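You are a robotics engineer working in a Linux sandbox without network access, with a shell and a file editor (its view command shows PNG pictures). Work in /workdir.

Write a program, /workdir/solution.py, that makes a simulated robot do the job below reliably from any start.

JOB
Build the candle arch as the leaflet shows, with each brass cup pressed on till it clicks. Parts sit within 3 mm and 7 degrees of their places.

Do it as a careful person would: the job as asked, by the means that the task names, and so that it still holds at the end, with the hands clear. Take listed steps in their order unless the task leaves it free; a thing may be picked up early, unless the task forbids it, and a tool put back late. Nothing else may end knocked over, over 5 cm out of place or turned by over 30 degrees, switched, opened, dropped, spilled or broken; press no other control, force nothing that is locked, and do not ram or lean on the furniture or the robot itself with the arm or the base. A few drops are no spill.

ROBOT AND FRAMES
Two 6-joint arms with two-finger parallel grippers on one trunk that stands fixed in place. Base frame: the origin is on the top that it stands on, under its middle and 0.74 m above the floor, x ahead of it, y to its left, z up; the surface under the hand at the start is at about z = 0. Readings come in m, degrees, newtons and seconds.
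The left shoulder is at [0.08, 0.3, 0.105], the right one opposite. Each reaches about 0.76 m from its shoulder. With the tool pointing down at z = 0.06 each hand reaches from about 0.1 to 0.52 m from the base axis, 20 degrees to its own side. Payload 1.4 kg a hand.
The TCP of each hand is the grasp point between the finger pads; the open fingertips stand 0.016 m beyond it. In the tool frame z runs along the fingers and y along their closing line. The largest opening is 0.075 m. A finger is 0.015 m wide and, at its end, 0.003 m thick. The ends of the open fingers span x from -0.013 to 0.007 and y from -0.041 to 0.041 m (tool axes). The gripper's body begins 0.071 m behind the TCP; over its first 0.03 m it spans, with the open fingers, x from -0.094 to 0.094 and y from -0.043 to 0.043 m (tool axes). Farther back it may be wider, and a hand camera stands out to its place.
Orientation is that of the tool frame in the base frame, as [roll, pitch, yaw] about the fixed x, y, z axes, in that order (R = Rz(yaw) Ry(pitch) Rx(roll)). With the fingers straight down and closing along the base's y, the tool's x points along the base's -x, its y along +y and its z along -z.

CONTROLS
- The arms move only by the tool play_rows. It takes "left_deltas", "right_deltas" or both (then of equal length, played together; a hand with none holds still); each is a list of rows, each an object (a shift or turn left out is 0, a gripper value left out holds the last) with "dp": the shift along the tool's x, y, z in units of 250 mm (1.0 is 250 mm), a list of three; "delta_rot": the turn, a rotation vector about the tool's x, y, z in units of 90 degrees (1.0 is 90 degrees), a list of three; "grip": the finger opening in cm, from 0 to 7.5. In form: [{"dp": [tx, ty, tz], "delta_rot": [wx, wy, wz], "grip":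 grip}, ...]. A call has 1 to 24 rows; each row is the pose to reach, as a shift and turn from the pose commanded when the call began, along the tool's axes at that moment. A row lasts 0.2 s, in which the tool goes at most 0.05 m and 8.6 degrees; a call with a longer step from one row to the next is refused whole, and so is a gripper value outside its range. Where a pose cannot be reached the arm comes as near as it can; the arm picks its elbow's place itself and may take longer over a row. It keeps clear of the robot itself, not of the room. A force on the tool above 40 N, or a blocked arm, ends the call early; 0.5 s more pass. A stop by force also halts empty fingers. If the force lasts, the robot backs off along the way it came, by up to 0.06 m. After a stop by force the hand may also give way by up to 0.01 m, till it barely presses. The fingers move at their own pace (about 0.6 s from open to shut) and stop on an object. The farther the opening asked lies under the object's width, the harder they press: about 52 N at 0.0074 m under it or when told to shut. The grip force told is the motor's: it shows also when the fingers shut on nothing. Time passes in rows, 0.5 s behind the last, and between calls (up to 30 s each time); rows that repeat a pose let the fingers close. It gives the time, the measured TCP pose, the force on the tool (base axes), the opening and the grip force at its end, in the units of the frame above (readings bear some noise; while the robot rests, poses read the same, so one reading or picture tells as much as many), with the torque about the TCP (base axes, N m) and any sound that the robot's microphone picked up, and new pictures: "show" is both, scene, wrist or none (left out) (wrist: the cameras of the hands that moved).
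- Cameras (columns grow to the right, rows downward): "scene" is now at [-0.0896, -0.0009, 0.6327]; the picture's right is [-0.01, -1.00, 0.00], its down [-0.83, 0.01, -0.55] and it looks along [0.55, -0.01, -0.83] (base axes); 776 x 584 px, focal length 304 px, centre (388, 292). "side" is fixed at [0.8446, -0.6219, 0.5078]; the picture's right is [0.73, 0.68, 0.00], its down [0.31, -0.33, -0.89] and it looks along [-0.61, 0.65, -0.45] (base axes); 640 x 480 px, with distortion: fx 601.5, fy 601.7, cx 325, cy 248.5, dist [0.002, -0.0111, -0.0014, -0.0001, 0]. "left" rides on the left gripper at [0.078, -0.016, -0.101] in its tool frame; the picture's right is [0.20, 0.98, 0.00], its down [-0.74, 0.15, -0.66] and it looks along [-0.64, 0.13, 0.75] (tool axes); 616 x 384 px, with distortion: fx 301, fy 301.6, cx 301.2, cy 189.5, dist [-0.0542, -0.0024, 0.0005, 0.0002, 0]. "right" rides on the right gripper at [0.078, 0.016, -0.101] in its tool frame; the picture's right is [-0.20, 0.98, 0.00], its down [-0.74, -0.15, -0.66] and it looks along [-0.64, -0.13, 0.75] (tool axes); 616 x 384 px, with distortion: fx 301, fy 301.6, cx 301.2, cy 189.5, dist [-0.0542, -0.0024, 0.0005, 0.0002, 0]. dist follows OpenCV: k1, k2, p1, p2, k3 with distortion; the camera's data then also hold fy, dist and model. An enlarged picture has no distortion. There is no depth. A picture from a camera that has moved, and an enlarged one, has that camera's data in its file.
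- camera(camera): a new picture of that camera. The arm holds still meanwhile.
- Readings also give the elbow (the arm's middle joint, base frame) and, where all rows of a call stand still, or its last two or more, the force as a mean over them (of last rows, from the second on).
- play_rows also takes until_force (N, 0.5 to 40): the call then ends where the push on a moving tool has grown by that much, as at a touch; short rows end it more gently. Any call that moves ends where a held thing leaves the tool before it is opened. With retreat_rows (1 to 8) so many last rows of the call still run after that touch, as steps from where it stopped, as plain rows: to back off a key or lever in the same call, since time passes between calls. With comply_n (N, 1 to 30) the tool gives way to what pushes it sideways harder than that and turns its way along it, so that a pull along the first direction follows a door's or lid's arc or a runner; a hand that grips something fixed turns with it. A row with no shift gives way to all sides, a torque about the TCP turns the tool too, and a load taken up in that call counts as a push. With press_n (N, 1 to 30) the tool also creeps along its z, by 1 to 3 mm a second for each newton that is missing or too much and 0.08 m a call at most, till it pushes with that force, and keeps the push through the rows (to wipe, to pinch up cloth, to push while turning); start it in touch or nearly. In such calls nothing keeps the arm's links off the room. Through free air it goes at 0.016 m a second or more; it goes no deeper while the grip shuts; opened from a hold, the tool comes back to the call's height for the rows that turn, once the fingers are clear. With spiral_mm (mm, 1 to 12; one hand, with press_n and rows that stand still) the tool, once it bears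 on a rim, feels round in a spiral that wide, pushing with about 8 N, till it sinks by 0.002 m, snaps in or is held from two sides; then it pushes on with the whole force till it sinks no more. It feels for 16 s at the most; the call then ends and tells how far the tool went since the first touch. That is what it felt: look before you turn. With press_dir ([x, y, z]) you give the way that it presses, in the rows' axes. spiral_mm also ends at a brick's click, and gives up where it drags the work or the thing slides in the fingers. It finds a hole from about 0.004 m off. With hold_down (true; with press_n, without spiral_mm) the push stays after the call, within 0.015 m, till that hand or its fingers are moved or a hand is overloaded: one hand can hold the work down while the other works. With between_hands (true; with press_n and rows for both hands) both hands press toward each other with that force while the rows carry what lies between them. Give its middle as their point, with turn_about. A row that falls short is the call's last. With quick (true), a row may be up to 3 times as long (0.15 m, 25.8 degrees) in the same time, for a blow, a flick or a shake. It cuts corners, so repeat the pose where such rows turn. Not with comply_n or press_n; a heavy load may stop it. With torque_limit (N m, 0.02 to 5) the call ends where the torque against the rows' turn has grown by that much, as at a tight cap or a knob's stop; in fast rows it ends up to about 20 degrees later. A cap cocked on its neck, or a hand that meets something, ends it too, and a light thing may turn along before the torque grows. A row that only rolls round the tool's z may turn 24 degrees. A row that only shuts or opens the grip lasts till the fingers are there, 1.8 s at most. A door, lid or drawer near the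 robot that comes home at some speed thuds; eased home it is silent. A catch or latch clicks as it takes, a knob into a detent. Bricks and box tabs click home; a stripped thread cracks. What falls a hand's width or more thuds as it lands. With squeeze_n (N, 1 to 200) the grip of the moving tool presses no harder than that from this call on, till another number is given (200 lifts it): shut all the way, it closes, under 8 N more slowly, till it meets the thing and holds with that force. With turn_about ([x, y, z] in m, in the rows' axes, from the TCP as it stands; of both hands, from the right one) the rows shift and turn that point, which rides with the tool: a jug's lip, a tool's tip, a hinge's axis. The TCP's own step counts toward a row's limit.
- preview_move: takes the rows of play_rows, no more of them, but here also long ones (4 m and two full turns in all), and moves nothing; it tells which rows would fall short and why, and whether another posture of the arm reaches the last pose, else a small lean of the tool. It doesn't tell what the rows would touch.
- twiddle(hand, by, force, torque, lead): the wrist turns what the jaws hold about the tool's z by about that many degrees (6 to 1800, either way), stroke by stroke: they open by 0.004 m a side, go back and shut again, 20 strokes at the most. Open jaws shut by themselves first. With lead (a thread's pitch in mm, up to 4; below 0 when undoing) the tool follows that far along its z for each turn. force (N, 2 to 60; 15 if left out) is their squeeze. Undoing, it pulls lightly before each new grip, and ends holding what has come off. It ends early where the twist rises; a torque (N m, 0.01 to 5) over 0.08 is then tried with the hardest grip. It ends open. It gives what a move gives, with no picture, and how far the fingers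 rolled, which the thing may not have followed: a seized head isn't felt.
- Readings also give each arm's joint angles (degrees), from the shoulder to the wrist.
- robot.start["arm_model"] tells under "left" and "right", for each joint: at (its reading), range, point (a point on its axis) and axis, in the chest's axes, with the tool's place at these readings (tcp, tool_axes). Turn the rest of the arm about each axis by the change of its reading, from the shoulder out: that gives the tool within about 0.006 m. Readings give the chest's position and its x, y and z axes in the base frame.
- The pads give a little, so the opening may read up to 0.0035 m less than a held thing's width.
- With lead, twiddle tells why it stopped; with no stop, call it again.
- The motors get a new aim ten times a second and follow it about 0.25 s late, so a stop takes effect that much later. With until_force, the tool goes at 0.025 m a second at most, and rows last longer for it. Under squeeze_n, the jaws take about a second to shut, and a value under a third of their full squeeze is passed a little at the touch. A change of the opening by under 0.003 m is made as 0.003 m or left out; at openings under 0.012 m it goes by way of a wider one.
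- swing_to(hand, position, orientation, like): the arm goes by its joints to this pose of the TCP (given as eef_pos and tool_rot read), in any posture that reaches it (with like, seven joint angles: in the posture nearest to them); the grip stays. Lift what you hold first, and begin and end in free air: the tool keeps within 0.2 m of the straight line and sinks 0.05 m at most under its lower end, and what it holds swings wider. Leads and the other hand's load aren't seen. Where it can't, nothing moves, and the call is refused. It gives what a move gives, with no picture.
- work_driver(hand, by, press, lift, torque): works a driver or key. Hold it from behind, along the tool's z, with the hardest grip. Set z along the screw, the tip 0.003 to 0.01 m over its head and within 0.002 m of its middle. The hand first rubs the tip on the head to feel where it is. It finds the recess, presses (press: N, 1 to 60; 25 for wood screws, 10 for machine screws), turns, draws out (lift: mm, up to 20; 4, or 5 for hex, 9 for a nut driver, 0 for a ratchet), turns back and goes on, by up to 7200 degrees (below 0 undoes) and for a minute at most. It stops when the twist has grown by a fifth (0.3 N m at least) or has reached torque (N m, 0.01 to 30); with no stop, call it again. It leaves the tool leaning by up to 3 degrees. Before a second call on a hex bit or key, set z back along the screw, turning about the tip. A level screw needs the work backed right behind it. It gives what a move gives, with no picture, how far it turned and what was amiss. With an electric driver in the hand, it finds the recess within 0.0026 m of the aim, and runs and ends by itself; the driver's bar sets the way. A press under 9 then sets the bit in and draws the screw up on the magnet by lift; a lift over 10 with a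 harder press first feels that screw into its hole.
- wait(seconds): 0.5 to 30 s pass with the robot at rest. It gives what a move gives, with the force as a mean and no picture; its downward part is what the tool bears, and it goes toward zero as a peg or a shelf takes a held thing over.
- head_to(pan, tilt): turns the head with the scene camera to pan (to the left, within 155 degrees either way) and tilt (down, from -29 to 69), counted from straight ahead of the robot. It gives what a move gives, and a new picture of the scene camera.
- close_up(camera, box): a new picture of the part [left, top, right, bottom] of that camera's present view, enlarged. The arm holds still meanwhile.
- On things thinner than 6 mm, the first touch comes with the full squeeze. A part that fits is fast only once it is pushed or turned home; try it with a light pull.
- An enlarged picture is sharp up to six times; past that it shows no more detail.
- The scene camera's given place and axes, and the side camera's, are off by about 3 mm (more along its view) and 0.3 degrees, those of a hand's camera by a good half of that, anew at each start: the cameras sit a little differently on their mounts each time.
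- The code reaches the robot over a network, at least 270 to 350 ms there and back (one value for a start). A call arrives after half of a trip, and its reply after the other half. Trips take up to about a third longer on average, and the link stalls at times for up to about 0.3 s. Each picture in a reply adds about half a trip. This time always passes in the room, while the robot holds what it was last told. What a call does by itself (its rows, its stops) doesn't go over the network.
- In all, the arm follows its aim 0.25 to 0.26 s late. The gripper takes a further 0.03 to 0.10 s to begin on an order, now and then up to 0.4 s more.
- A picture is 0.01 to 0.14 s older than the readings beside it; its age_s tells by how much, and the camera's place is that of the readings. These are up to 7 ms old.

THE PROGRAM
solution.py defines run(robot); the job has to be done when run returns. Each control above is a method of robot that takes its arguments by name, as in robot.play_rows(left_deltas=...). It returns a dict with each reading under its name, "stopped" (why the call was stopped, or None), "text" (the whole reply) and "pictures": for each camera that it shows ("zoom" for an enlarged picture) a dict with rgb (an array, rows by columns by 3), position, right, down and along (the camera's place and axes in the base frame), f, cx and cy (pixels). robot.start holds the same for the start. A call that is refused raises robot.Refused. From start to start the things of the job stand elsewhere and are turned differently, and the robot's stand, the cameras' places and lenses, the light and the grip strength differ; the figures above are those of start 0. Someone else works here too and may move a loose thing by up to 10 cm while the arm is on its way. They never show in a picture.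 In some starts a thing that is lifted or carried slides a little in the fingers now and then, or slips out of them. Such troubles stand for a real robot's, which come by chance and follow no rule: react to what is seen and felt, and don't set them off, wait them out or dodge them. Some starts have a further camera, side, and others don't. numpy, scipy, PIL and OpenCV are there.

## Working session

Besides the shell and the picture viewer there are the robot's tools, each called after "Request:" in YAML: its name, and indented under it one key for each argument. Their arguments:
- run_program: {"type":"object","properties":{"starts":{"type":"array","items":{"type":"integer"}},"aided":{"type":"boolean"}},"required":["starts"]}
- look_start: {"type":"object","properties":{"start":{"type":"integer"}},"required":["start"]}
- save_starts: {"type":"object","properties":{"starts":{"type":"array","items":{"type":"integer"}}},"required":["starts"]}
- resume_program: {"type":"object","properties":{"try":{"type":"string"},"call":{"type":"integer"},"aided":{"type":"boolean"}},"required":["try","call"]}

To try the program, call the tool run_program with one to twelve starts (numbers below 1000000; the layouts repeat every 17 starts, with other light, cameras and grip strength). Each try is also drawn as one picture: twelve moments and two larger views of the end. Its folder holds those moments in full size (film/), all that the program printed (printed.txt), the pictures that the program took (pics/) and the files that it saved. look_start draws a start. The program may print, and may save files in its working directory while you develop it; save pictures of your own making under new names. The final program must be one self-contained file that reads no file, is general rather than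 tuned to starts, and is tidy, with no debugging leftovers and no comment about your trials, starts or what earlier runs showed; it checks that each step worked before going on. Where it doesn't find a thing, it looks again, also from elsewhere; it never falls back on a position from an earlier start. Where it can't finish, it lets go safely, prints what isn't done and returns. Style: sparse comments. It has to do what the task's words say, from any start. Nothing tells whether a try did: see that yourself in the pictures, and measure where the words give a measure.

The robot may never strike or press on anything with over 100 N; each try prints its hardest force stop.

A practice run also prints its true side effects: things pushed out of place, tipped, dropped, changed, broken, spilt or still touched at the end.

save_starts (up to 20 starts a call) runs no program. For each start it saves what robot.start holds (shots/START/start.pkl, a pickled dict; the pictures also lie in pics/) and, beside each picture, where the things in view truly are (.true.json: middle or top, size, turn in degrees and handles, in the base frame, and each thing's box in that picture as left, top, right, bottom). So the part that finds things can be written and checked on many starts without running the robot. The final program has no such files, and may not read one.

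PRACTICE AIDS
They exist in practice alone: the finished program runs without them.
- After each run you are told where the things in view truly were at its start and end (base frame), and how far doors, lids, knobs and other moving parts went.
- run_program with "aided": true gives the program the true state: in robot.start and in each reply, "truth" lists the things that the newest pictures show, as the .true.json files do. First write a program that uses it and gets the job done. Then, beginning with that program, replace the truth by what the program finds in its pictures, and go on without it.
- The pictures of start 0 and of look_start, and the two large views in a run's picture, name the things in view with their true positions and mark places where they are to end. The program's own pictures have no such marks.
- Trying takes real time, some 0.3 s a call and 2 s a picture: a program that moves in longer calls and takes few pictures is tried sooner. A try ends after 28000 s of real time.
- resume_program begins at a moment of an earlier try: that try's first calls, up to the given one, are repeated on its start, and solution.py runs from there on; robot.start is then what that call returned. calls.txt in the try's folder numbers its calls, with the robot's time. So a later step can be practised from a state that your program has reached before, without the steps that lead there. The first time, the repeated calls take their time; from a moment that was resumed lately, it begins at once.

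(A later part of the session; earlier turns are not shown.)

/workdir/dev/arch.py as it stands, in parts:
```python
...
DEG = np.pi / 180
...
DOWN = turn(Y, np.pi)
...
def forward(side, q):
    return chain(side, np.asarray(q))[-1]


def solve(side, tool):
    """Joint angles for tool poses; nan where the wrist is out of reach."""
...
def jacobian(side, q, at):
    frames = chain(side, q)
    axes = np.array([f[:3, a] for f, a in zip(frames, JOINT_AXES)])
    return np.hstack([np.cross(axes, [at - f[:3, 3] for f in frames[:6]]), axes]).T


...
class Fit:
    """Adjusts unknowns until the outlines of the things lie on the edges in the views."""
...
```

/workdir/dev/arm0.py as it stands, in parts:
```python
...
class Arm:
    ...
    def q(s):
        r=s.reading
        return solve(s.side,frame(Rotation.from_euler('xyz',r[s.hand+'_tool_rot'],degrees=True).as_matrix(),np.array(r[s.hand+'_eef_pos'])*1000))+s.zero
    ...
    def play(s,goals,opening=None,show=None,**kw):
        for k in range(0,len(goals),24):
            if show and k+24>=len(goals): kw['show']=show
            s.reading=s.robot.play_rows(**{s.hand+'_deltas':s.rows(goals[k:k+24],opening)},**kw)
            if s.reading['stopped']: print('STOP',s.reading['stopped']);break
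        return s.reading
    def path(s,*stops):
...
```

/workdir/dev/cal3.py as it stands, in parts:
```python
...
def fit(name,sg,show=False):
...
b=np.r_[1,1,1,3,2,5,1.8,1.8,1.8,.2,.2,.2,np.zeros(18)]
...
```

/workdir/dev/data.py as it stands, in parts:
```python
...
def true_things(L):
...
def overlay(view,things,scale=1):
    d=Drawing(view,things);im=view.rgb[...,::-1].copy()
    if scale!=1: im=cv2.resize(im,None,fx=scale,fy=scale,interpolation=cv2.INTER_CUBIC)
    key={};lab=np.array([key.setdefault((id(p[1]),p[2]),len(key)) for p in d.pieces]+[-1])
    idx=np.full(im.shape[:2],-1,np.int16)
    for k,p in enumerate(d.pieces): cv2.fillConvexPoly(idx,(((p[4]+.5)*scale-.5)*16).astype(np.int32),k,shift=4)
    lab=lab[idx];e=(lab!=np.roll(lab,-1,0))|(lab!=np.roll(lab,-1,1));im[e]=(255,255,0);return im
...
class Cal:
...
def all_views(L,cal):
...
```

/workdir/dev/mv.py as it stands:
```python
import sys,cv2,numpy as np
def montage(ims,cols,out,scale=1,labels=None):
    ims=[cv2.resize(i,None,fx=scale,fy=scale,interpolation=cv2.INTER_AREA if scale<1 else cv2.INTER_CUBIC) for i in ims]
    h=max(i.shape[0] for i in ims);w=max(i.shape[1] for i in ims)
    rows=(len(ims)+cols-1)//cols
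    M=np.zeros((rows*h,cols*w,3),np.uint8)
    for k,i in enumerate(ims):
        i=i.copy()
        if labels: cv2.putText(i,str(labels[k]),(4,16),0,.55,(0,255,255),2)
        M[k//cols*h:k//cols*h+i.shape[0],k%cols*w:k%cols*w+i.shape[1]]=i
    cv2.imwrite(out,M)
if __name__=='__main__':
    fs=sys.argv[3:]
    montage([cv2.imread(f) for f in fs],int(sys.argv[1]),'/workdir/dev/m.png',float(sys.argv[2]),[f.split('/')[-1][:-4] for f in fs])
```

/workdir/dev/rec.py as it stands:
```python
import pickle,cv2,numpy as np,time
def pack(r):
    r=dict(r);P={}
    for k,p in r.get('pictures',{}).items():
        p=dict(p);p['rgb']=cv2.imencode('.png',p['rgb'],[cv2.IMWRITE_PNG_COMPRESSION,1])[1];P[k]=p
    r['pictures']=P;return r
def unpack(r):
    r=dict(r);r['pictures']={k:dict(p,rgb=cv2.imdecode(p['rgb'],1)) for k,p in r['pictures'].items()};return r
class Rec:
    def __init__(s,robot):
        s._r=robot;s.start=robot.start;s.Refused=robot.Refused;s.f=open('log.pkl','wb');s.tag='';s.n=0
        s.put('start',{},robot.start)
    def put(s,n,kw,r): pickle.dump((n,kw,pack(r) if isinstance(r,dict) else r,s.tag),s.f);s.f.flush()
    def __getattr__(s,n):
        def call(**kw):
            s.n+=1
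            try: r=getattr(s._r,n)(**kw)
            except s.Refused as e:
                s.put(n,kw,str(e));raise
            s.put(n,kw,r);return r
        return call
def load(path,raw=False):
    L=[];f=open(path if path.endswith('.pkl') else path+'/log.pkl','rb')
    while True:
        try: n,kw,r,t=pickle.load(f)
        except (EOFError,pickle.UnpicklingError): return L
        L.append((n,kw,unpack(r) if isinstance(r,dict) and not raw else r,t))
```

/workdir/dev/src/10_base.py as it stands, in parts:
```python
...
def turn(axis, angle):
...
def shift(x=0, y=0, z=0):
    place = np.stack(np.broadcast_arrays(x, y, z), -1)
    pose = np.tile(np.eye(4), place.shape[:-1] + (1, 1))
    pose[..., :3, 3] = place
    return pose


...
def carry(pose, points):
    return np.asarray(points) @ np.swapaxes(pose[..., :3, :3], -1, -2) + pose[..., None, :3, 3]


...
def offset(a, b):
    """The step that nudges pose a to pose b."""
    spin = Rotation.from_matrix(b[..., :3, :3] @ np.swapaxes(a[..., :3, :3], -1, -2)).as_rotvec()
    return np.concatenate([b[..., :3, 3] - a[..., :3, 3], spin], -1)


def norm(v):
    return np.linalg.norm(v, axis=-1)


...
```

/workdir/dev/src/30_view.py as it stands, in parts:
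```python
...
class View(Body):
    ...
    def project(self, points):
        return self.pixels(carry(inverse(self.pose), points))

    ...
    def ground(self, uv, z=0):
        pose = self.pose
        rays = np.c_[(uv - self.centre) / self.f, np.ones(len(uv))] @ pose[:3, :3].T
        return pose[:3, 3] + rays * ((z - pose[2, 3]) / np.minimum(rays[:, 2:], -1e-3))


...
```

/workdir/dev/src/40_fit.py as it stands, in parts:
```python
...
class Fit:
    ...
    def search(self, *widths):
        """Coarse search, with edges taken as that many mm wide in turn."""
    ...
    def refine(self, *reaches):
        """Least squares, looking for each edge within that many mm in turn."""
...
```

```bash
cd /workdir && cat > dev/cal4.py <<'E'
import sys;sys.path.insert(0,'/workdir/dev')
from cal3 import *
s=b.copy();s[12:15]=(15,4,4);s[15:18]=(.6,1.2,.3);X_=fit('+shift+tilt',s,1)
for k,x in zip(D,X_): print(k,x[:6],x[12:18])
s2=s.copy();s2[19:24]=[.2,.2,1,1,1];X_=fit('+shift+tilt+sag',s2,1)
for k,x in zip(D,X_): print(k,x[:6],x[12:18],x[19:24])
s2=s.copy();s2[24:30]=.02;fit('+shift+tilt+gain',s2,1)
E
python3 dev/cal4.py
```

```text
+shift+tilt rms [0.76 0.45 0.75 0.14 0.18 0.17]
  L mean [-0.05  0.57  0.33  0.61  0.04 -0.07 -1.05  0.69 -0.21  0.01 -0.09 -0.01  5.16  0.33 -1.9   0.21 -1.09 -0.  ] 
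  R mean [-0.03  0.68 -0.03 -2.27  0.19  0.16 -0.08  1.3  -0.89 -0.01 -0.13 -0.03 -7.95 -0.9  -0.73 -0.08 -1.   -0.  ] 
  std    [ 0.35  0.47  0.32  2.64  1.34  2.81  1.39  1.25  0.79  0.08  0.08  0.03 11.6   2.23  1.24  0.19  0.45  0.03]
('start0', 'left') [ 0.47  0.53  0.56  0.37 -1.78  2.35] [ 5.31  0.47 -2.27  0.24 -0.94  0.04]
('start0', 'right') [-0.37  0.16  0.02 -3.85  1.96  2.16] [-14.81  -4.19   1.27  -0.18  -0.52  -0.03]
('start1', 'left') [-0.04  0.78  0.38  0.65  0.02  2.4 ] [ 6.21 -0.87 -3.03  0.28 -1.35 -0.  ]
('start1', 'right') [-0.12  0.01  0.23 -1.87  0.5   5.12] [-6.57 -4.19 -2.01 -0.06 -0.6  -0.01]
('start10', 'left') [ 0.33  0.55  0.43  3.55 -0.56 -1.88] [16.57  0.8  -1.9   0.35 -1.01  0.03]
('start10', 'right') [ 0.44  0.82 -0.23 -6.3  -1.4  -2.44] [-24.61   2.19  -0.45  -0.11  -1.06   0.04]
('start11', 'left') [-0.06  0.76  0.23  0.32 -0.69  0.68] [ 2.89  0.5  -2.74 -0.04 -1.17 -0.01]
('start11', 'right') [ 0.26  2.23 -0.35 -4.3  -0.27  3.42] [-15.34  -3.51  -1.45  -0.05  -2.07   0.02]
('start13', 'left') [ 0.74  0.31 -0.12 -1.48 -3.12  2.77] [-5.47  2.32 -0.91  0.41 -0.58  0.07]
('start13', 'right') [ 0.33  1.17 -0.06 -0.64 -1.62 -0.21] [-1.51  1.72 -0.36 -0.04 -1.36  0.03]
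('start14', 'left') [-0.6   0.6   0.26  0.98  2.7  -1.28] [ 6.56 -3.29 -1.56  0.04 -1.1  -0.05]
('start14', 'right') [ 0.17  0.51 -0.24 -1.54 -0.81 -2.83] [-5.86  2.05 -0.72  0.   -0.95  0.02]
('start16', 'left') [-0.14  0.43  0.35 -1.14  0.18  2.14] [-2.31 -1.1  -2.2   0.1  -0.83 -0.01]
('start16', 'right') [-0.47  0.61 -0.45 -2.92  1.63 -2.72] [-12.15  -0.18   0.21  -0.07  -0.6   -0.04]
('start2', 'left') [-0.    0.71  0.32 -1.7  -0.06 -0.2 ] [-3.73  0.73  0.03  0.18 -1.21  0.  ]
('start2', 'right') [-0.55  0.08  0.32  4.31  1.87  1.63] [18.66 -1.56 -3.51 -0.12 -0.61 -0.05]
('start3', 'left') [-0.1   0.72  0.51  1.86  0.06  1.49] [11.05 -0.42 -2.55  0.19 -1.32 -0.01]
('start3', 'right') [ 0.09  0.64 -0.   -1.92 -0.03 -1.95] [-6.45  0.37 -1.35 -0.23 -1.05  0.01]
('start6', 'left') [-0.61  0.88  0.64  1.57  1.69  1.19] [11.62  0.87 -1.06  0.57 -1.69 -0.05]
('start6', 'right') [-0.05  0.11 -0.5  -6.5   0.39  1.62] [-28.42  -3.3    0.32  -0.1    0.02  -0.  ]
('start7', 'left') [-0.44  0.12  0.43  0.73  1.26 -8.72] [ 5.33  4.27 -2.65  0.02 -0.82 -0.04]
('start7', 'right') [-0.26  1.39  0.4  -0.72  0.92  0.24] [ 1.32 -2.2   0.95 -0.09 -1.85 -0.02]
('start9', 'left') [-0.15  0.39  0.03  1.57  0.82 -1.78] [ 7.89 -0.29 -1.98  0.14 -1.06 -0.01]
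('start9', 'right') [ 0.19  0.37  0.45 -0.94 -0.9  -2.18] [ 0.32  2.05 -1.61  0.09 -1.3   0.02]
+shift+tilt+sag rms [0.76 0.44 0.7  0.11 0.17 0.17]
  L mean [-0.07  0.21  0.12  0.45  0.1  -0.08 -0.99  0.7   0.28  0.01 -0.05 -0.02  5.25  0.05 -0.98  0.15 -1.05 -0.01  0.05  0.07  0.23  0.61  0.3 ] 
  R mean [-0.04  0.49 -0.12 -2.28  0.16  0.14  0.04  1.29 -0.41 -0.02 -0.07 -0.03 -8.05 -0.64 -0.43 -0.05 -0.94 -0.    0.02  0.01  0.16  0.9  -0.14] 
  std    [ 0.36  0.44  0.25  2.52  1.34  2.81  1.42  1.23  0.77  0.08  0.09  0.03 11.6   2.02  1.    0.16  0.4   0.03  0.04  0.05  0.27  0.29  0.33]
('start0', 'left') [ 0.39  0.15  0.22  0.21 -1.66  2.29] [ 5.52  0.1  -1.27  0.09 -0.93  0.04] [ 0.05  0.11 -0.08  0.48 -0.03]
('start0', 'right') [-0.41  0.11 -0.09 -3.72  1.88  2.09] [-15.31  -3.5    0.84  -0.08  -0.45  -0.04] [ 0.01 -0.04  0.52  0.82 -0.41]
('start1', 'left') [-0.09  0.6   0.09  0.54  0.07  2.36] [ 6.47 -0.93 -2.38  0.22 -1.34 -0.01] [ 0.02  0.1  -0.22  0.25  0.1 ]
('start1', 'right') [-0.17 -0.17  0.05 -1.95  0.51  5.07] [-6.81 -3.87 -1.06 -0.04 -0.56 -0.02] [ 0.02  0.04  0.2   1.07 -0.05]
('start10', 'left') [ 0.27  0.26  0.13  3.49 -0.45 -1.93] [16.66  0.36 -1.22  0.22 -0.98  0.02] [0.05 0.07 0.18 0.76 0.47]
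('start10', 'right') [ 0.43  0.8  -0.34 -6.35 -1.37 -2.44] [-24.69   2.06   0.22  -0.13  -1.05   0.04] [-0.    0.04 -0.2   0.84 -0.29]
('start11', 'left') [ 0.19 -0.23  0.36 -0.35 -1.11  0.91] [ 3.31  1.6   0.19  0.43 -1.1   0.02] [0.16 0.11 0.71 0.51 0.02]
('start11', 'right') [ 0.49  1.41 -0.52 -3.99 -0.62  3.55] [-14.47  -2.29  -2.98   0.19  -1.85   0.04] [ 0.06  0.03 -0.06  1.3  -0.28]
('start13', 'left') [ 0.65 -0.02 -0.2  -1.39 -2.94  2.71] [-5.35  1.65 -1.17  0.21 -0.51  0.06] [ 0.05 -0.    0.21  0.46  0.17]
('start13', 'right') [ 0.3   1.11 -0.09 -0.54 -1.61 -0.24] [-1.85  1.95 -0.29 -0.02 -1.3   0.03] [ 0.01 -0.04  0.23  1.27 -0.14]
('start14', 'left') [-0.6   0.33  0.11  0.64  2.72 -1.28] [ 6.8  -3.51  0.4   0.01 -1.15 -0.05] [0.05 0.09 0.37 0.88 0.43]
('start14', 'right') [ 0.19  0.52 -0.26 -1.53 -0.76 -2.79] [-5.56  1.68 -0.37 -0.05 -0.98  0.02] [-0.01  0.02 -0.24  0.71 -0.22]
('start16', 'left') [-0.14  0.2   0.2  -1.29  0.18  2.15] [-2.26 -1.13 -1.37  0.09 -0.84 -0.01] [ 0.04  0.06 -0.05  0.25  0.23]
('start16', 'right') [-0.44  0.59 -0.39 -2.82  1.66 -2.67] [-11.79  -0.44   0.04  -0.11  -0.62  -0.04] [-0.   -0.02 -0.14  0.93 -0.4 ]
('start2', 'left') [-0.05  0.43 -0.12 -1.69  0.14 -0.2 ] [-4.25 -0.05 -0.19  0.03 -1.04 -0.  ] [0.03 0.07 0.23 0.6  0.7 ]
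('start2', 'right') [-0.61 -0.24  0.4   3.6   1.93  1.58] [18.74 -1.55 -0.53 -0.17 -0.61 -0.05] [0.05 0.1  0.74 0.57 0.22]
('start3', 'left') [-0.13  0.46  0.23  1.78  0.12  1.47] [11.02 -0.75 -1.73  0.1  -1.29 -0.01] [0.04 0.05 0.39 0.83 0.39]
('start3', 'right') [ 0.12  0.38 -0.01 -1.92 -0.11 -1.93] [-6.55  0.69 -1.06 -0.15 -0.99  0.01] [ 0.03 -0.    0.1   0.69  0.04]
('start6', 'left') [-0.72  0.36  0.02  1.72  1.95  1.14] [11.62 -0.35 -1.81  0.33 -1.49 -0.06] [0.05 0.11 0.08 0.74 0.15]
('start6', 'right') [-0.2  -0.32 -0.44 -6.52  0.57  1.5 ] [-28.32  -3.29   0.99  -0.22   0.05  -0.02] [ 0.07 -0.01  0.15  1.02 -0.51]
('start7', 'left') [-0.43 -0.07  0.34  0.52  1.25 -8.71] [ 5.43  4.21 -1.42  0.03 -0.85 -0.04] [0.03 0.05 0.34 0.35 0.19]
('start7', 'right') [-0.22  1.02  0.09 -0.71  0.61  0.21] [ 0.33 -0.95  0.44  0.13 -1.6  -0.02] [ 0.04  0.03  0.37  0.89 -0.  ]
('start9', 'left') [-0.2   0.04  0.04  1.22  0.91 -1.83] [ 8.08 -0.63  0.2   0.03 -1.08 -0.02] [0.07 0.05 0.56 1.17 0.77]
('start9', 'right') [ 0.07  0.67  0.18 -0.98 -0.79 -2.28] [-0.32  1.89 -1.39 -0.02 -1.31  0.01] [-0.04  0.02  0.3   0.73  0.35]
+shift+tilt+gain rms [0.7  0.43 0.69 0.1  0.16 0.13]
  L mean [-0.01  0.45  0.27  0.84  0.11 -0.08 -0.98  0.72  0.43  0.   -0.1  -0.02  5.65 -0.21 -1.97  0.15 -1.04 -0.    0.    0.01  0.   -0.01 -0.01 -0.  ] 
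  R mean [ 0.    0.6  -0.15 -2.07  0.17  0.18 -0.11  1.29 -0.13 -0.02 -0.13 -0.03 -7.76 -0.89 -0.67 -0.06 -0.95  0.    0.    0.    0.   -0.   -0.02  0.  ] 
  std    [ 0.36  0.41  0.34  2.61  1.34  2.78  1.42  1.21  0.72  0.08  0.08  0.03 11.49  1.84  1.31  0.15  0.4   0.03  0.    0.    0.    0.01  0.01  0.  ]
```

```bash
cd /workdir
cat > dev/v1.py <<'E'
import sys;sys.path.insert(0,'/workdir/dev')
from data import *
ims=[];lab=[]
for s in (0,2,7,9,11,14):
    L=load(f'runs/010_start{s}')
    for n,k,r,t in L:
        if t=='scene' and n=='head_to': ims.append(r['pictures']['scene']['rgb'][60:500,:,::-1]);lab.append(s)
montage(ims,2,'dev/m.png',1,lab)
E
python3 dev/v1.py
```

```text
(no output)
```

View /workdir/dev/m.png

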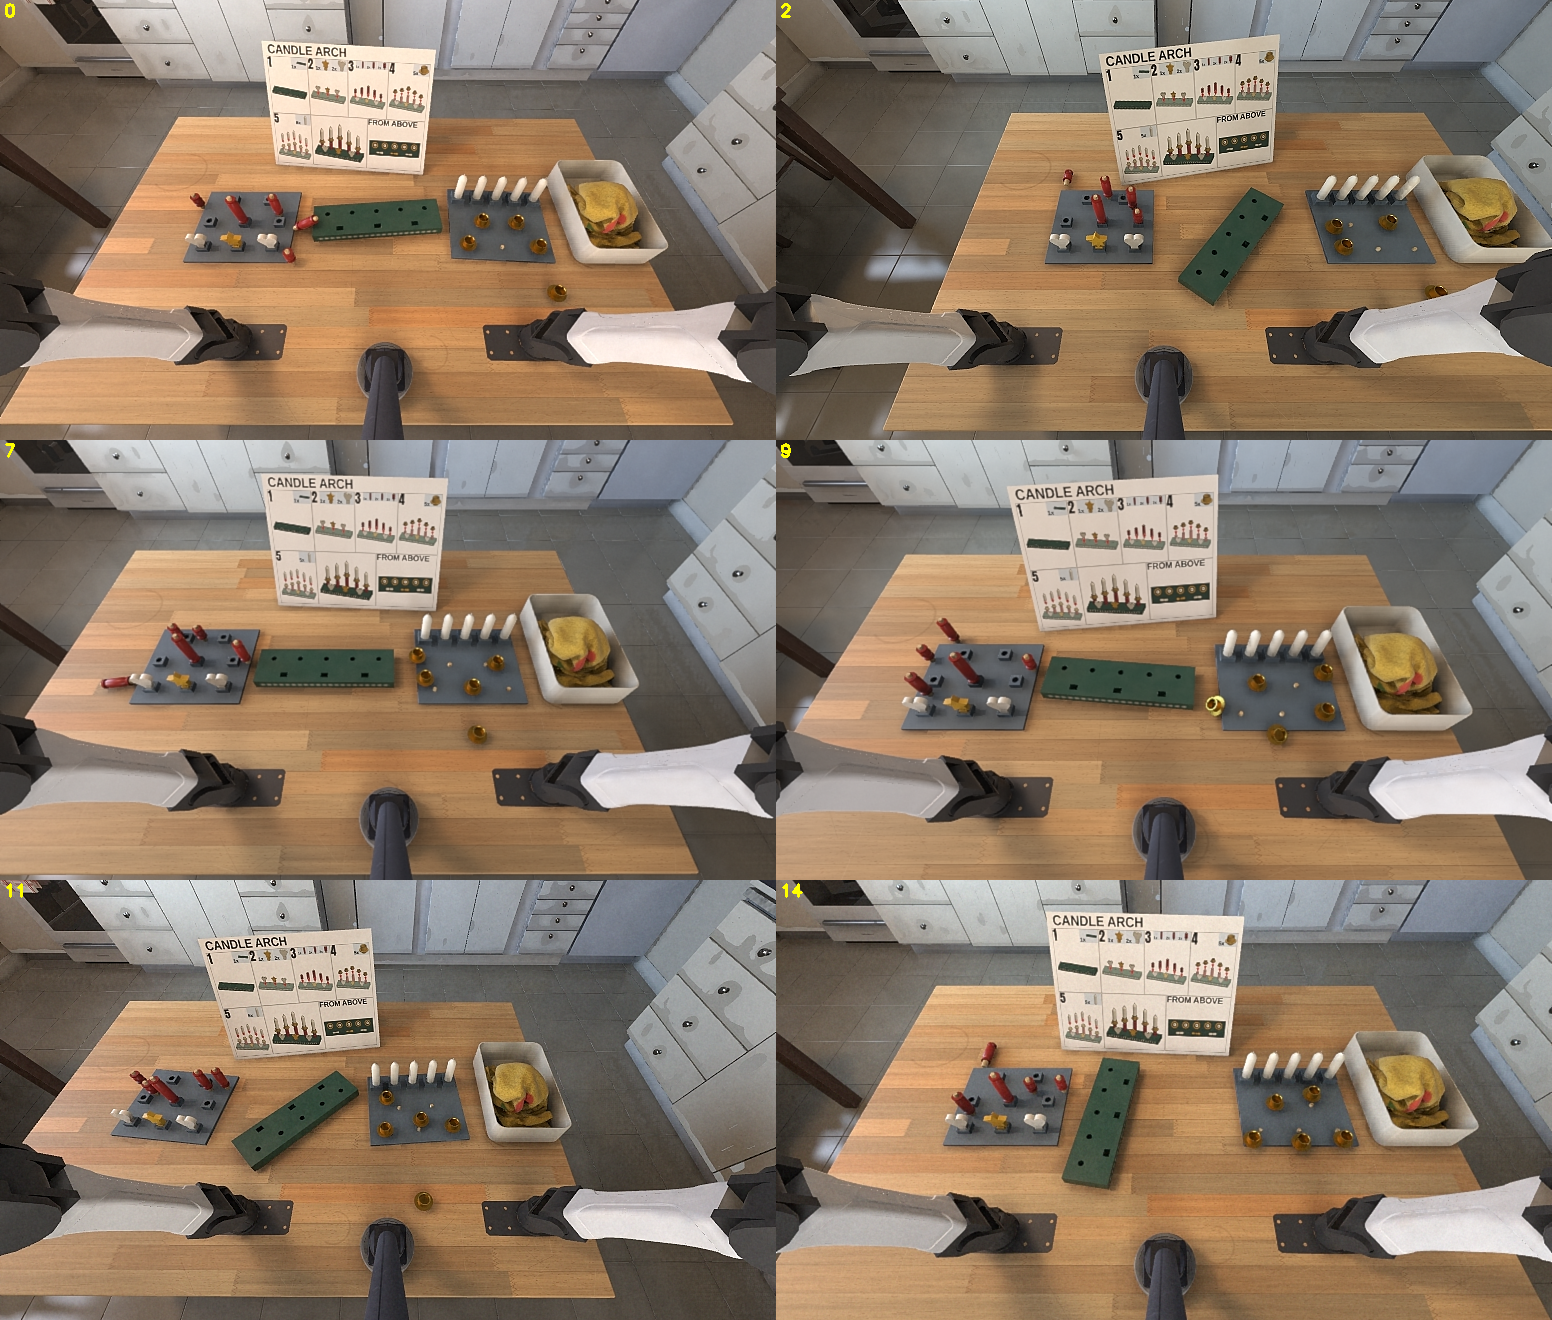

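```bash
cd /workdir && cat > dev/v1.py <<'E'
import sys;sys.path.insert(0,'/workdir/dev')
from data import *
import pickle
for s,C in ((0,[(262,41),(435,49),(423,173),(275,164)]),(14,[(1046-776,911-880),(1244-776,916-880),(1228-776,1056-880),(1061-776,1049-880)]),(9,[(1008-776,486-440),(1218-776,475-440),(1216-776,616-440),(1039-776,630-440)])):
    L=load(f'runs/010_start{s}');V=all_views(L,Cal());v=V[0];C=np.array(C)+(0,60)
    def res(x):
        P=shift(x[0],x[1],2)@turn(Z,x[2])@turn(Y,x[3]);return (v.project(carry(P,[[0,x[4]/2,x[5]],[0,-x[4]/2,x[5]],[0,-x[4]/2,0],[0,x[4]/2,0]]))-C).ravel()
    r=least_squares(res,[500,0,0,.3,400,300]);print(s,r.x[:2],r.x[2:4]/DEG,r.x[4:],r.fun)
L=load('runs/010_start0');V=all_views(L,Cal())
ims=[V[3].rgb[...,::-1]]+[v.rgb[...,::-1] for v in V if v.tag in('right view 0','right view 1','right view 2')]+[L[0][2]['pictures']['side']['rgb'][...,::-1]]
ims.append(pickle.load(open('shots/11/start.pkl','rb'))['pictures']['side']['rgb'][...,::-1])
montage(ims,2,'dev/m.png',1)
E
python3 dev/v1.py
```

```text
0 [534.65 114.8 ] [-4.88 32.73] [427.21 303.27] [-0.02  0.18 -0.06 -0.18  0.07  0.2   0.02 -0.2 ]
14 [499.76  50.52] [-3.08 30.97] [422.57 303.1 ] [-0.01 -0.25 -0.04  0.24  0.04 -0.17  0.01  0.18]
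9 [461.68  83.75] [ 5.68 31.86] [426.71 301.26] [-0.09  0.13 -0.15 -0.11  0.18  0.23  0.1  -0.25]
```

View /workdir/dev/m.png

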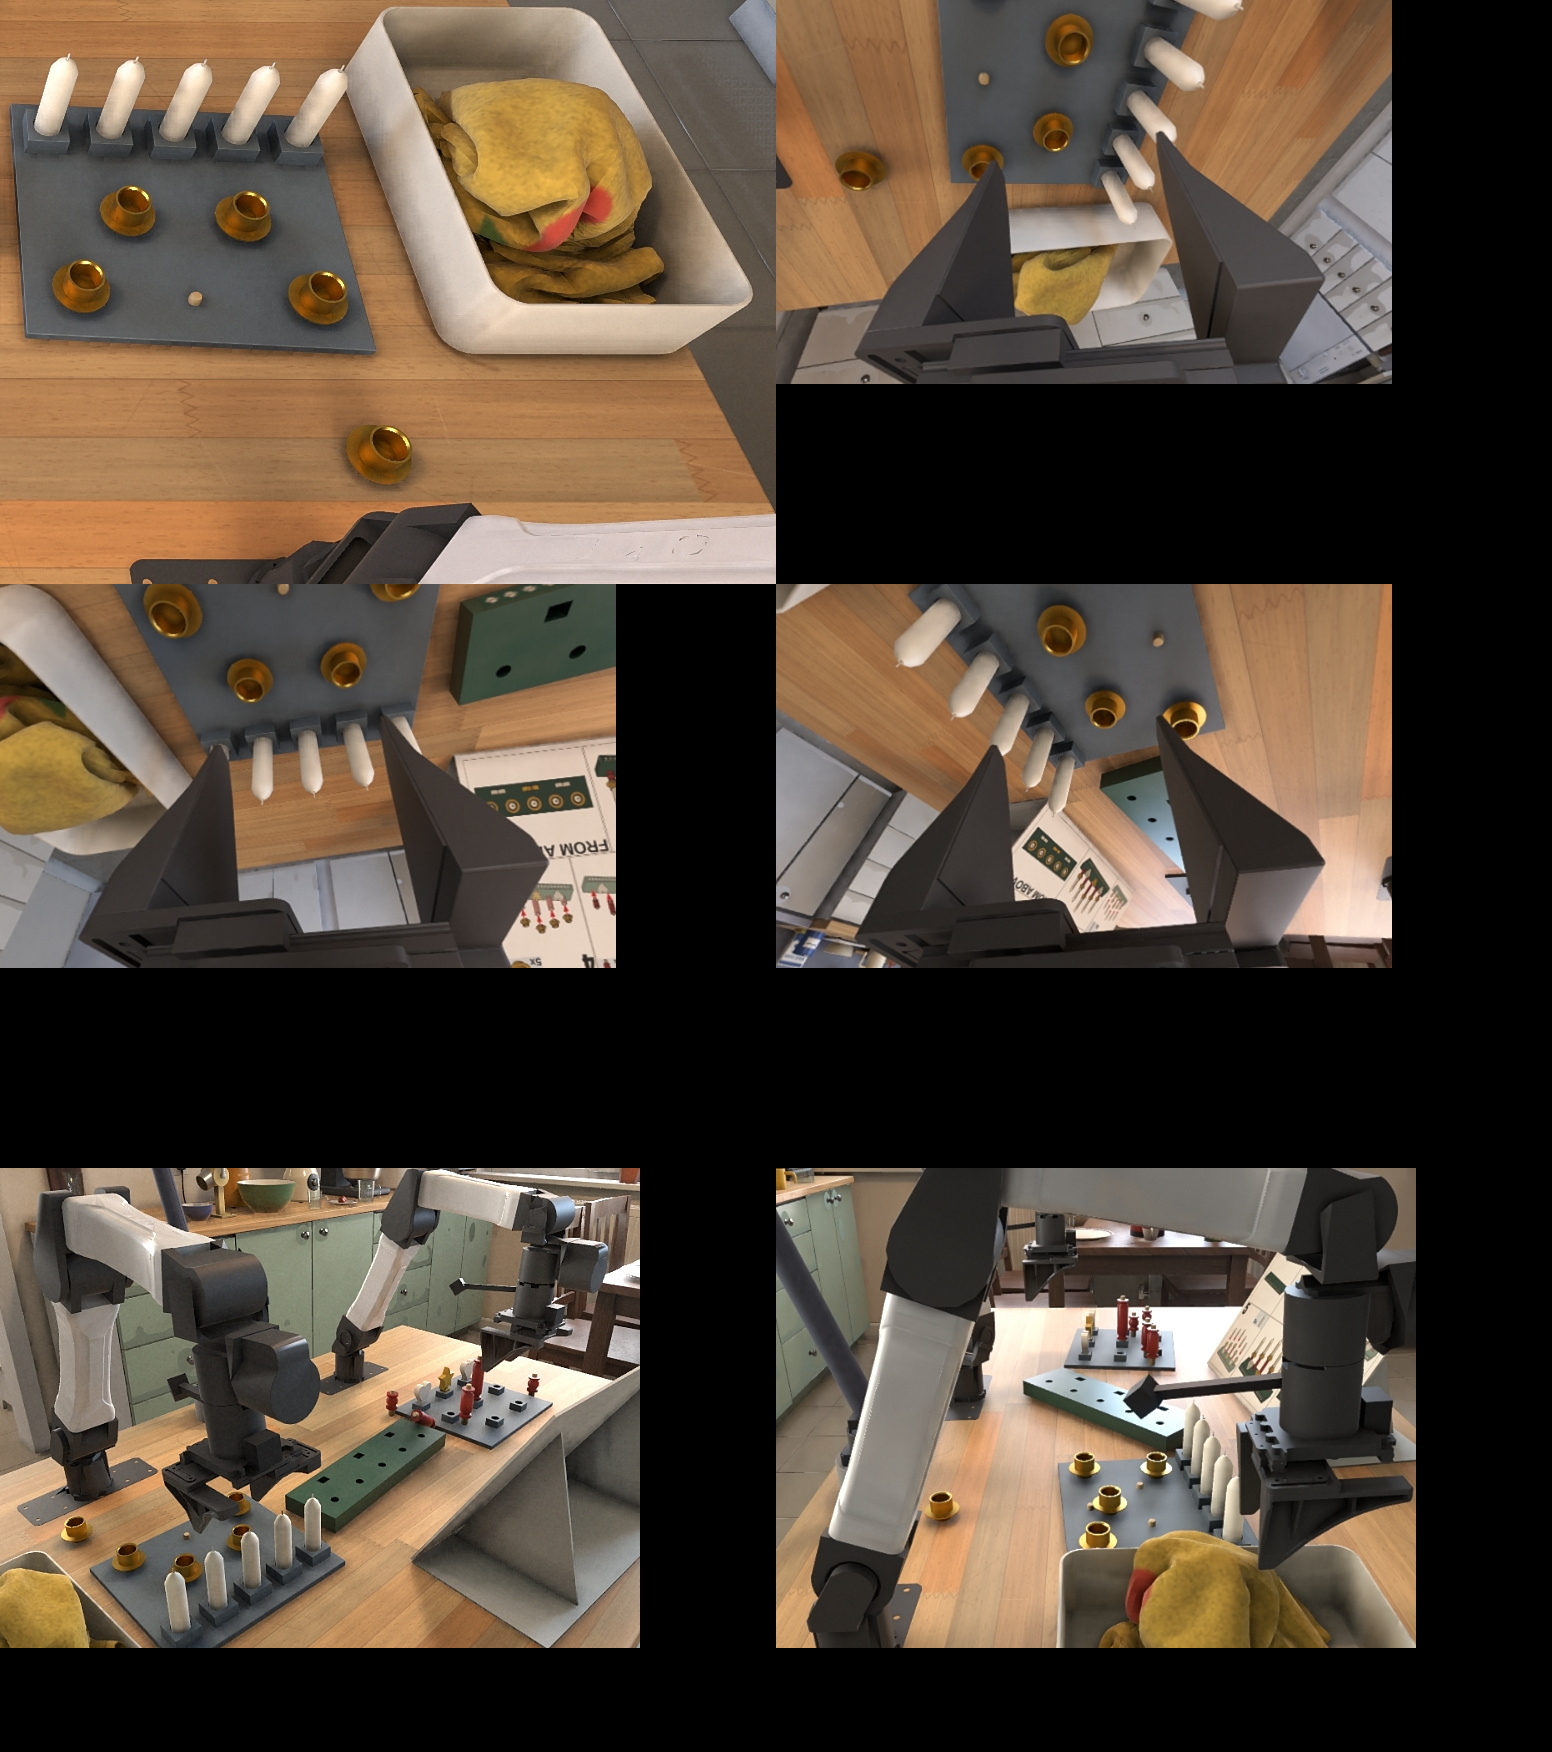

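```bash
cd /workdir && cat > dev/v1.py <<'E'
import sys;sys.path.insert(0,'/workdir/dev')
from data import *
import pickle
L=load('runs/010_start0');cal=Cal();V=all_views(L,cal);th=true_things(L)
tiles=[v for v in V if v.tag=='tile'];Fit(tiles,th,[cal.scene]).search(4,2).refine(3,1.5,1)
v=V[3]
print('bottom',v.ground(np.array([[445,353],[690,352],[432,325],[347,90.]]),0))
for z in (80,90,100,110): print(z,v.ground(np.array([[378,7],[592,9],[758,305],[497,304.]]),z)[:,:2].ravel())
ims=[overlay(V[1],th),overlay(V[3],th)]
montage([ims[0][100:420,200:700],ims[1][30:350,:500]],1,'dev/m.png',2)
E
python3 dev/v1.py
```

```text
bottom [[ 238.13 -445.35    0.  ]
 [ 239.57 -616.5     0.  ]
 [ 260.23 -443.62    0.  ]
 [ 480.44 -446.35    0.  ]]
80 [ 492.83 -438.05  491.73 -601.6   231.09 -596.94  231.13 -433.49]
90 [ 482.27 -430.17  481.19 -590.74  225.29 -586.16  225.33 -425.69]
100 [ 471.72 -422.28  470.66 -579.88  219.49 -575.39  219.53 -417.88]
110 [ 461.17 -414.39  460.13 -569.03  213.69 -564.62  213.73 -410.08]
```

View /workdir/dev/m.png

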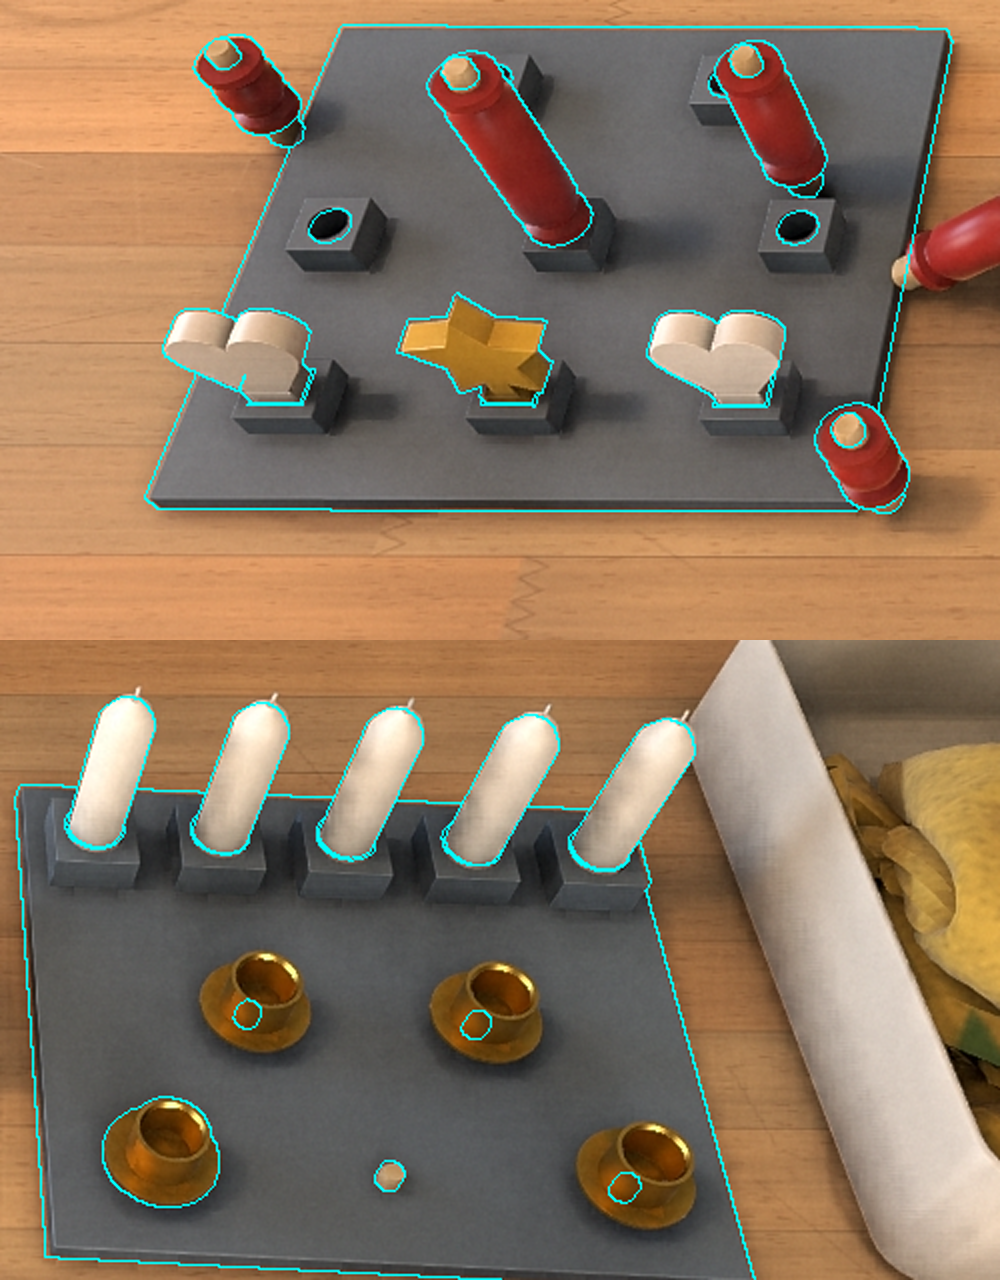

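```bash
cd /workdir && cat dev/fric.py; ls runs; cat > dev/stiff.py <<'E'
import sys;sys.path.insert(0,'/workdir/dev')
from data import *
import pickle
for run in sys.argv[1:]:
    try: L=pickle.load(open(run+'/log.pkl','rb'))
    except Exception as e: print(run,e);continue
    print(run,type(L),len(L))
    if isinstance(L,list):
        for e in L:
            r=e[2] if len(e)>2 else e[-1]
            if isinstance(r,dict) and 'left_wrist_force' in r and max(norm(np.array(r['left_wrist_force'])),norm(np.array(r['right_wrist_force'])))>8: print(e[0],{k:v for k,v in e[1].items() if 'deltas' not in k},r['left_wrist_force'],r['right_wrist_force'],r['stopped'])
E
python3 dev/stiff.py runs/00[3-9]_start* 2>&1 | head -60
```

```text
import sys;sys.path.insert(0,'/workdir/dev')
from arch import *
from rec import load
np.set_printoptions(precision=2,suppress=True,linewidth=190,formatter={'float':lambda v:'%5.2f'%v})
def pose(r,h): return frame(Rotation.from_euler('xyz',r[h+'_tool_rot'],degrees=True).as_matrix(),np.array(r[h+'_eef_pos'])*1000)
def series(run,h):
    L=load(run,True);cmd=pose(L[0][2],h);out=[]
    for n,kw,r,t in L[1:]:
        if n=='play_rows' and h+'_deltas' in kw:
            d=kw[h+'_deltas'][-1];cmd=cmd@frame(Rotation.from_rotvec(np.array(d['delta_rot'])*np.pi/2).as_matrix(),np.array(d['dp'])*250)
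        if isinstance(r,dict) and h+'_eef_pos' in r: out.append((t,n,h+'_deltas' in kw,solve(SIDE[h],cmd)/DEG,solve(SIDE[h],pose(r,h))/DEG,r))
    return out
if __name__=='__main__':
  for h in SIDE:
    S=series(sys.argv[1],h)
    for a,b in zip(S,S[1:]):
        if b[2] and (b[0]=='servo' or 'view 6' in b[0]) : print(h[0],'daim',np.clip(b[3]-a[3],-9,9),'dq',np.clip(b[4]-a[4],-9,9),'lag',b[3]-b[4])
002_start0
003_start0
004_start4
004_start5
004_start8
005_start4
006_start4
007_start5
008_start0
008_start2
009_start0
010_start0
010_start1
010_start10
010_start11
010_start13
010_start14
010_start16
010_start2
010_start3
010_start6
010_start7
010_start9
runs/003_start0 <class 'list'> 79
runs/004_start4 <class 'list'> 46
runs/004_start5 <class 'list'> 46
runs/004_start8 <class 'list'> 46
runs/005_start4 <class 'list'> 29
runs/006_start4 <class 'list'> 109
runs/007_start5 <class 'list'> 34
runs/008_start0 <class 'tuple'> 4
runs/008_start2 <class 'tuple'> 4
runs/009_start0 <class 'tuple'> 4
```

```bash
cd /workdir && cp solution.py dev/collect2.py && cp dev/arch.py dev/arch_v1.py && sed -i 's/from arch import/from arch_v1 import/' dev/arm0.py && cat > solution.py <<'E'
import sys
sys.path.insert(0,'/workdir/dev')
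from arm0 import *
from rec import Rec
def run(robot):
    robot=Rec(robot);a=Arm(robot,'left')
    high=lambda yaw:np.array([yaw,-10*DEG,0,75*DEG,0,0])
    for tilt,roll in ((0,0),(30,0),(15,30)):
        R=turn(Z,-52*DEG)@turn(Y,-tilt*DEG)@turn(X,roll*DEG)@DOWN
        Q=lambda z:solve(1,shift(225,70,z)@R)
        robot.tag='go';a.play(a.path(high(a.q[0]),high(Q(90)[0]),Q(120),Q(60)),opening=0)
        a.play([Q(z) for z in np.arange(55,-5,-3)],until_force=6)
        q0=a.goal=a.q;at=forward(1,q0)[:3,3];J=jacobian(1,q0,at)[:3]/1000
        K=np.array([400,400,400,60,60,60.])
        for F in ((0,0,-5),(0,0,-12),(0,0,-20),(3,0,-20),(-3,0,-20),(0,3,-20),(0,-3,-20),(0,0,-28),(0,0,-12),(0,0,-3)):
            robot.tag='press';g=q0+J.T@np.array(F)/K
            r=a.play([g]*3)
            print(tilt,roll,F,r['left_wrist_force'],r['left_wrist_torque'],np.round(forward(1,a.q)[:3,3]-at,1),np.round((a.q-q0)/DEG,2),r['stopped'])
        robot.tag='go';a.play([Q(z) for z in (at[2]+5,at[2]+20,60,90,120)])
E
```

```text
(no output)
```

Request:
run_program:
  starts: [5]
  aided: true

```text
start 5: the program ran to its end; ended at 70 s after 39 calls; force stops 0; side effects: none; picture: runs/011_start5/film.png
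truly, at the start (base frame, m): candle arch foot middle [0.341, 0.042, 0.014], turned -94.0 degrees; short column middle [0.395, 0.23, 0.035], turned 19.0 degrees; medium column middle [0.437, 0.433, 0.047], turned 41.0 degrees; tall column middle [0.34, 0.345, 0.06], turned -90.0 degrees; medium column middle [0.411, 0.345, 0.047], turned -170.0 degrees; short column middle [0.228, 0.47, 0.027], turned 173.0 degrees; wooden heart middle [0.272, 0.425, 0.034], turned -90.0 degrees; wooden star middle [0.272, 0.345, 0.039], turned -90.0 degrees; wooden heart middle [0.272, 0.265, 0.034], turned -90.0 degrees; arch candle middle [0.41, -0.189, 0.052], turned -90.0 degrees; arch candle middle [0.41, -0.237, 0.052], turned -90.0 degrees; arch candle middle [0.41, -0.285, 0.052], turned -90.0 degrees; arch candle middle [0.41, -0.333, 0.052], turned -90.0 degrees; arch candle middle [0.41, -0.381, 0.052], turned -90.0 degrees; brass candle cup middle [0.324, -0.168, 0.022], turned -148.0 degrees; brass candle cup middle [0.181, -0.306, 0.014], turned 130.0 degrees
truly, at the end (base frame, m): candle arch foot middle [0.341, 0.042, 0.014], turned -94.0 degrees; short column middle [0.395, 0.23, 0.035], turned 19.0 degrees; medium column middle [0.437, 0.433, 0.047], turned 41.0 degrees; tall column middle [0.34, 0.345, 0.06], turned -90.0 degrees; medium column middle [0.411, 0.345, 0.047], turned -170.0 degrees; short column middle [0.228, 0.47, 0.027], turned 173.0 degrees; wooden heart middle [0.272, 0.425, 0.034], turned -90.0 degrees; wooden star middle [0.272, 0.345, 0.039], turned -90.0 degrees; wooden heart middle [0.272, 0.265, 0.034], turned -90.0 degrees; arch candle middle [0.41, -0.189, 0.052], turned -90.0 degrees; arch candle middle [0.41, -0.237, 0.052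], turned -90.0 degrees; arch candle middle [0.41, -0.285, 0.052], turned -90.0 degrees; arch candle middle [0.41, -0.333, 0.052], turned -90.0 degrees; arch candle middle [0.41, -0.381, 0.052], turned -90.0 degrees; brass candle cup middle [0.324, -0.168, 0.022], turned -148.0 degrees; brass candle cup middle [0.181, -0.306, 0.014], turned 130.0 degrees
's line, as far along as the tool got
30 0 (0, 0, -5) [1.1, 0.5, 1.6] [0.01, 0.03, -0.01] [-1.1 -0.9 -0.2] [-0.33  0.21 -0.19  0.18  0.05  0.06] None
30 0 (0, 0, -12) [0.0, 0.6, 11.6] [0.03, 0.05, -0.01] [-1.2 -0.  -0.9] [-0.12  0.01  0.19 -0.1  -0.14  0.06] None
30 0 (0, 0, -20) [-1.0, 0.8, 16.1] [0.07, 0.06, 0.05] [-1.2  0.6 -1.4] [ 0.09 -0.23  0.57 -0.47 -0.44  0.26] None
30 0 (3, 0, -20) [-2.6, 1.9, 13.1] [0.06, 0.08, 0.02] [-0.2  0.9 -1.3] [ 0.15  0.1   0.18 -0.09 -0.23  0.38] None
30 0 (-3, 0, -20) [-1.6, 1.9, 19.2] [0.11, 0.08, -0.01] [-2.1 -0.3 -1.6] [-0.15  0.25  0.06  0.06 -0.44  0.2 ] None
30 0 (0, 3, -20) [-2.9, 2.6, 19.2] [0.03, 0.12, -0.01] [-1.8  0.9 -2.5] [-0.03  0.17  0.36 -0.14 -0.4   0.48] None
30 0 (0, -3, -20) [-1.6, 2.9, 13.9] [0.06, 0.01, 0.05] [-0.6  0.4 -1.1] [ 0.3   0.02  0.23 -0.19 -0.75  0.6 ] None
30 0 (0, 0, -28) [-1.7, 0.3, 20.6] [0.08, 0.09, 0.06] [-1.3  1.8 -3.3] [ 0.41  0.3   0.39 -0.13 -0.83  0.51] None
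30 0 (0, 0, -12) [-0.7, 0.8, 2.5] [-0.02, 0.03, 0.02] [-0.8  0.2 -0.6] [ 0.01  0.07  0.03  0.09 -0.36  0.61] None
30 0 (0, 0, -3) [-0.3, 1.3, -0.6] [0.02, -0.02, -0.02] [ 0.1 -0.7  1. ] [ 0.    0.03 -0.27  0.23 -0.3   0.7 ] None
STOP stopped in row 16 (left hand): the force on the tool changed by as much as was asked; the commanded pose now lies on the row's line, as far along as the tool got
15 30 (0, 0, -5) [-0.4, -2.2, 3.9] [0.04, 0.02, -0.03] [-0.2 -0.2 -0.3] [-0.03  0.14 -0.09  0.08 -0.03 -0.04] None
15 30 (0, 0, -12) [-0.4, -3.4, 8.0] [0.05, 0.04, 0.0] [-0.3 -0.4 -1. ] [-0.06  0.28 -0.09 -0.02 -0.07  0.05] None
15 30 (0, 0, -20) [-2.1, -3.2, 12.0] [0.11, -0.02, 0.0] [-1.1 -0.2 -1.3] [-0.18  0.04  0.25 -0.28 -0.09 -0.07] None
15 30 (3, 0, -20) [-2.7, -2.1, 9.1] [0.07, -0.02, -0.03] [-0.4 -0.2 -1.1] [-0.16  0.32 -0.04 -0.02  0.12 -0.  ] None
15 30 (-3, 0, -20) [-2.8, -5.3, 15.2] [0.14, 0.05, 0.04] [-1.6 -0.  -1.8] [-0.27 -0.04  0.49 -0.5  -0.09  0.06] None
15 30 (0, 3, -20) [-5.5, -4.0, 15.2] [0.09, 0.01, 0.03] [-0.7  1.2 -1.5] [ 0.04  0.05  0.3  -0.16 -0.23  0.3 ] None
15 30 (0, -3, -20) [-1.2, -0.4, 8.9] [0.07, 0.02, 0.03] [-0.8 -0.7 -1.4] [-0.24  0.02  0.33 -0.56  0.02  0.19] None
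15 30 (0, 0, -28) [-4.7, -5.2, 19.3] [0.14, 0.04, 0.0] [-1.4 -0.  -2.5] [-0.26  0.2   0.4  -0.5  -0.07  0.16] None
15 30 (0, 0, -12) [-2.9, -2.2, 6.9] [0.04, 0.0, 0.02] [ 0.1  0.5 -0.2] [ 0.25 -0.18  0.14 -0.13 -0.41  0.27] None
15 30 (0, 0, -3) [-0.2, 1.9, -0.1] [-0.03, 0.04, 0.02] [0.4 0.7 0.4] [ 0.3  -0.08 -0.11  0.21 -0.39  0.3 ] None
```

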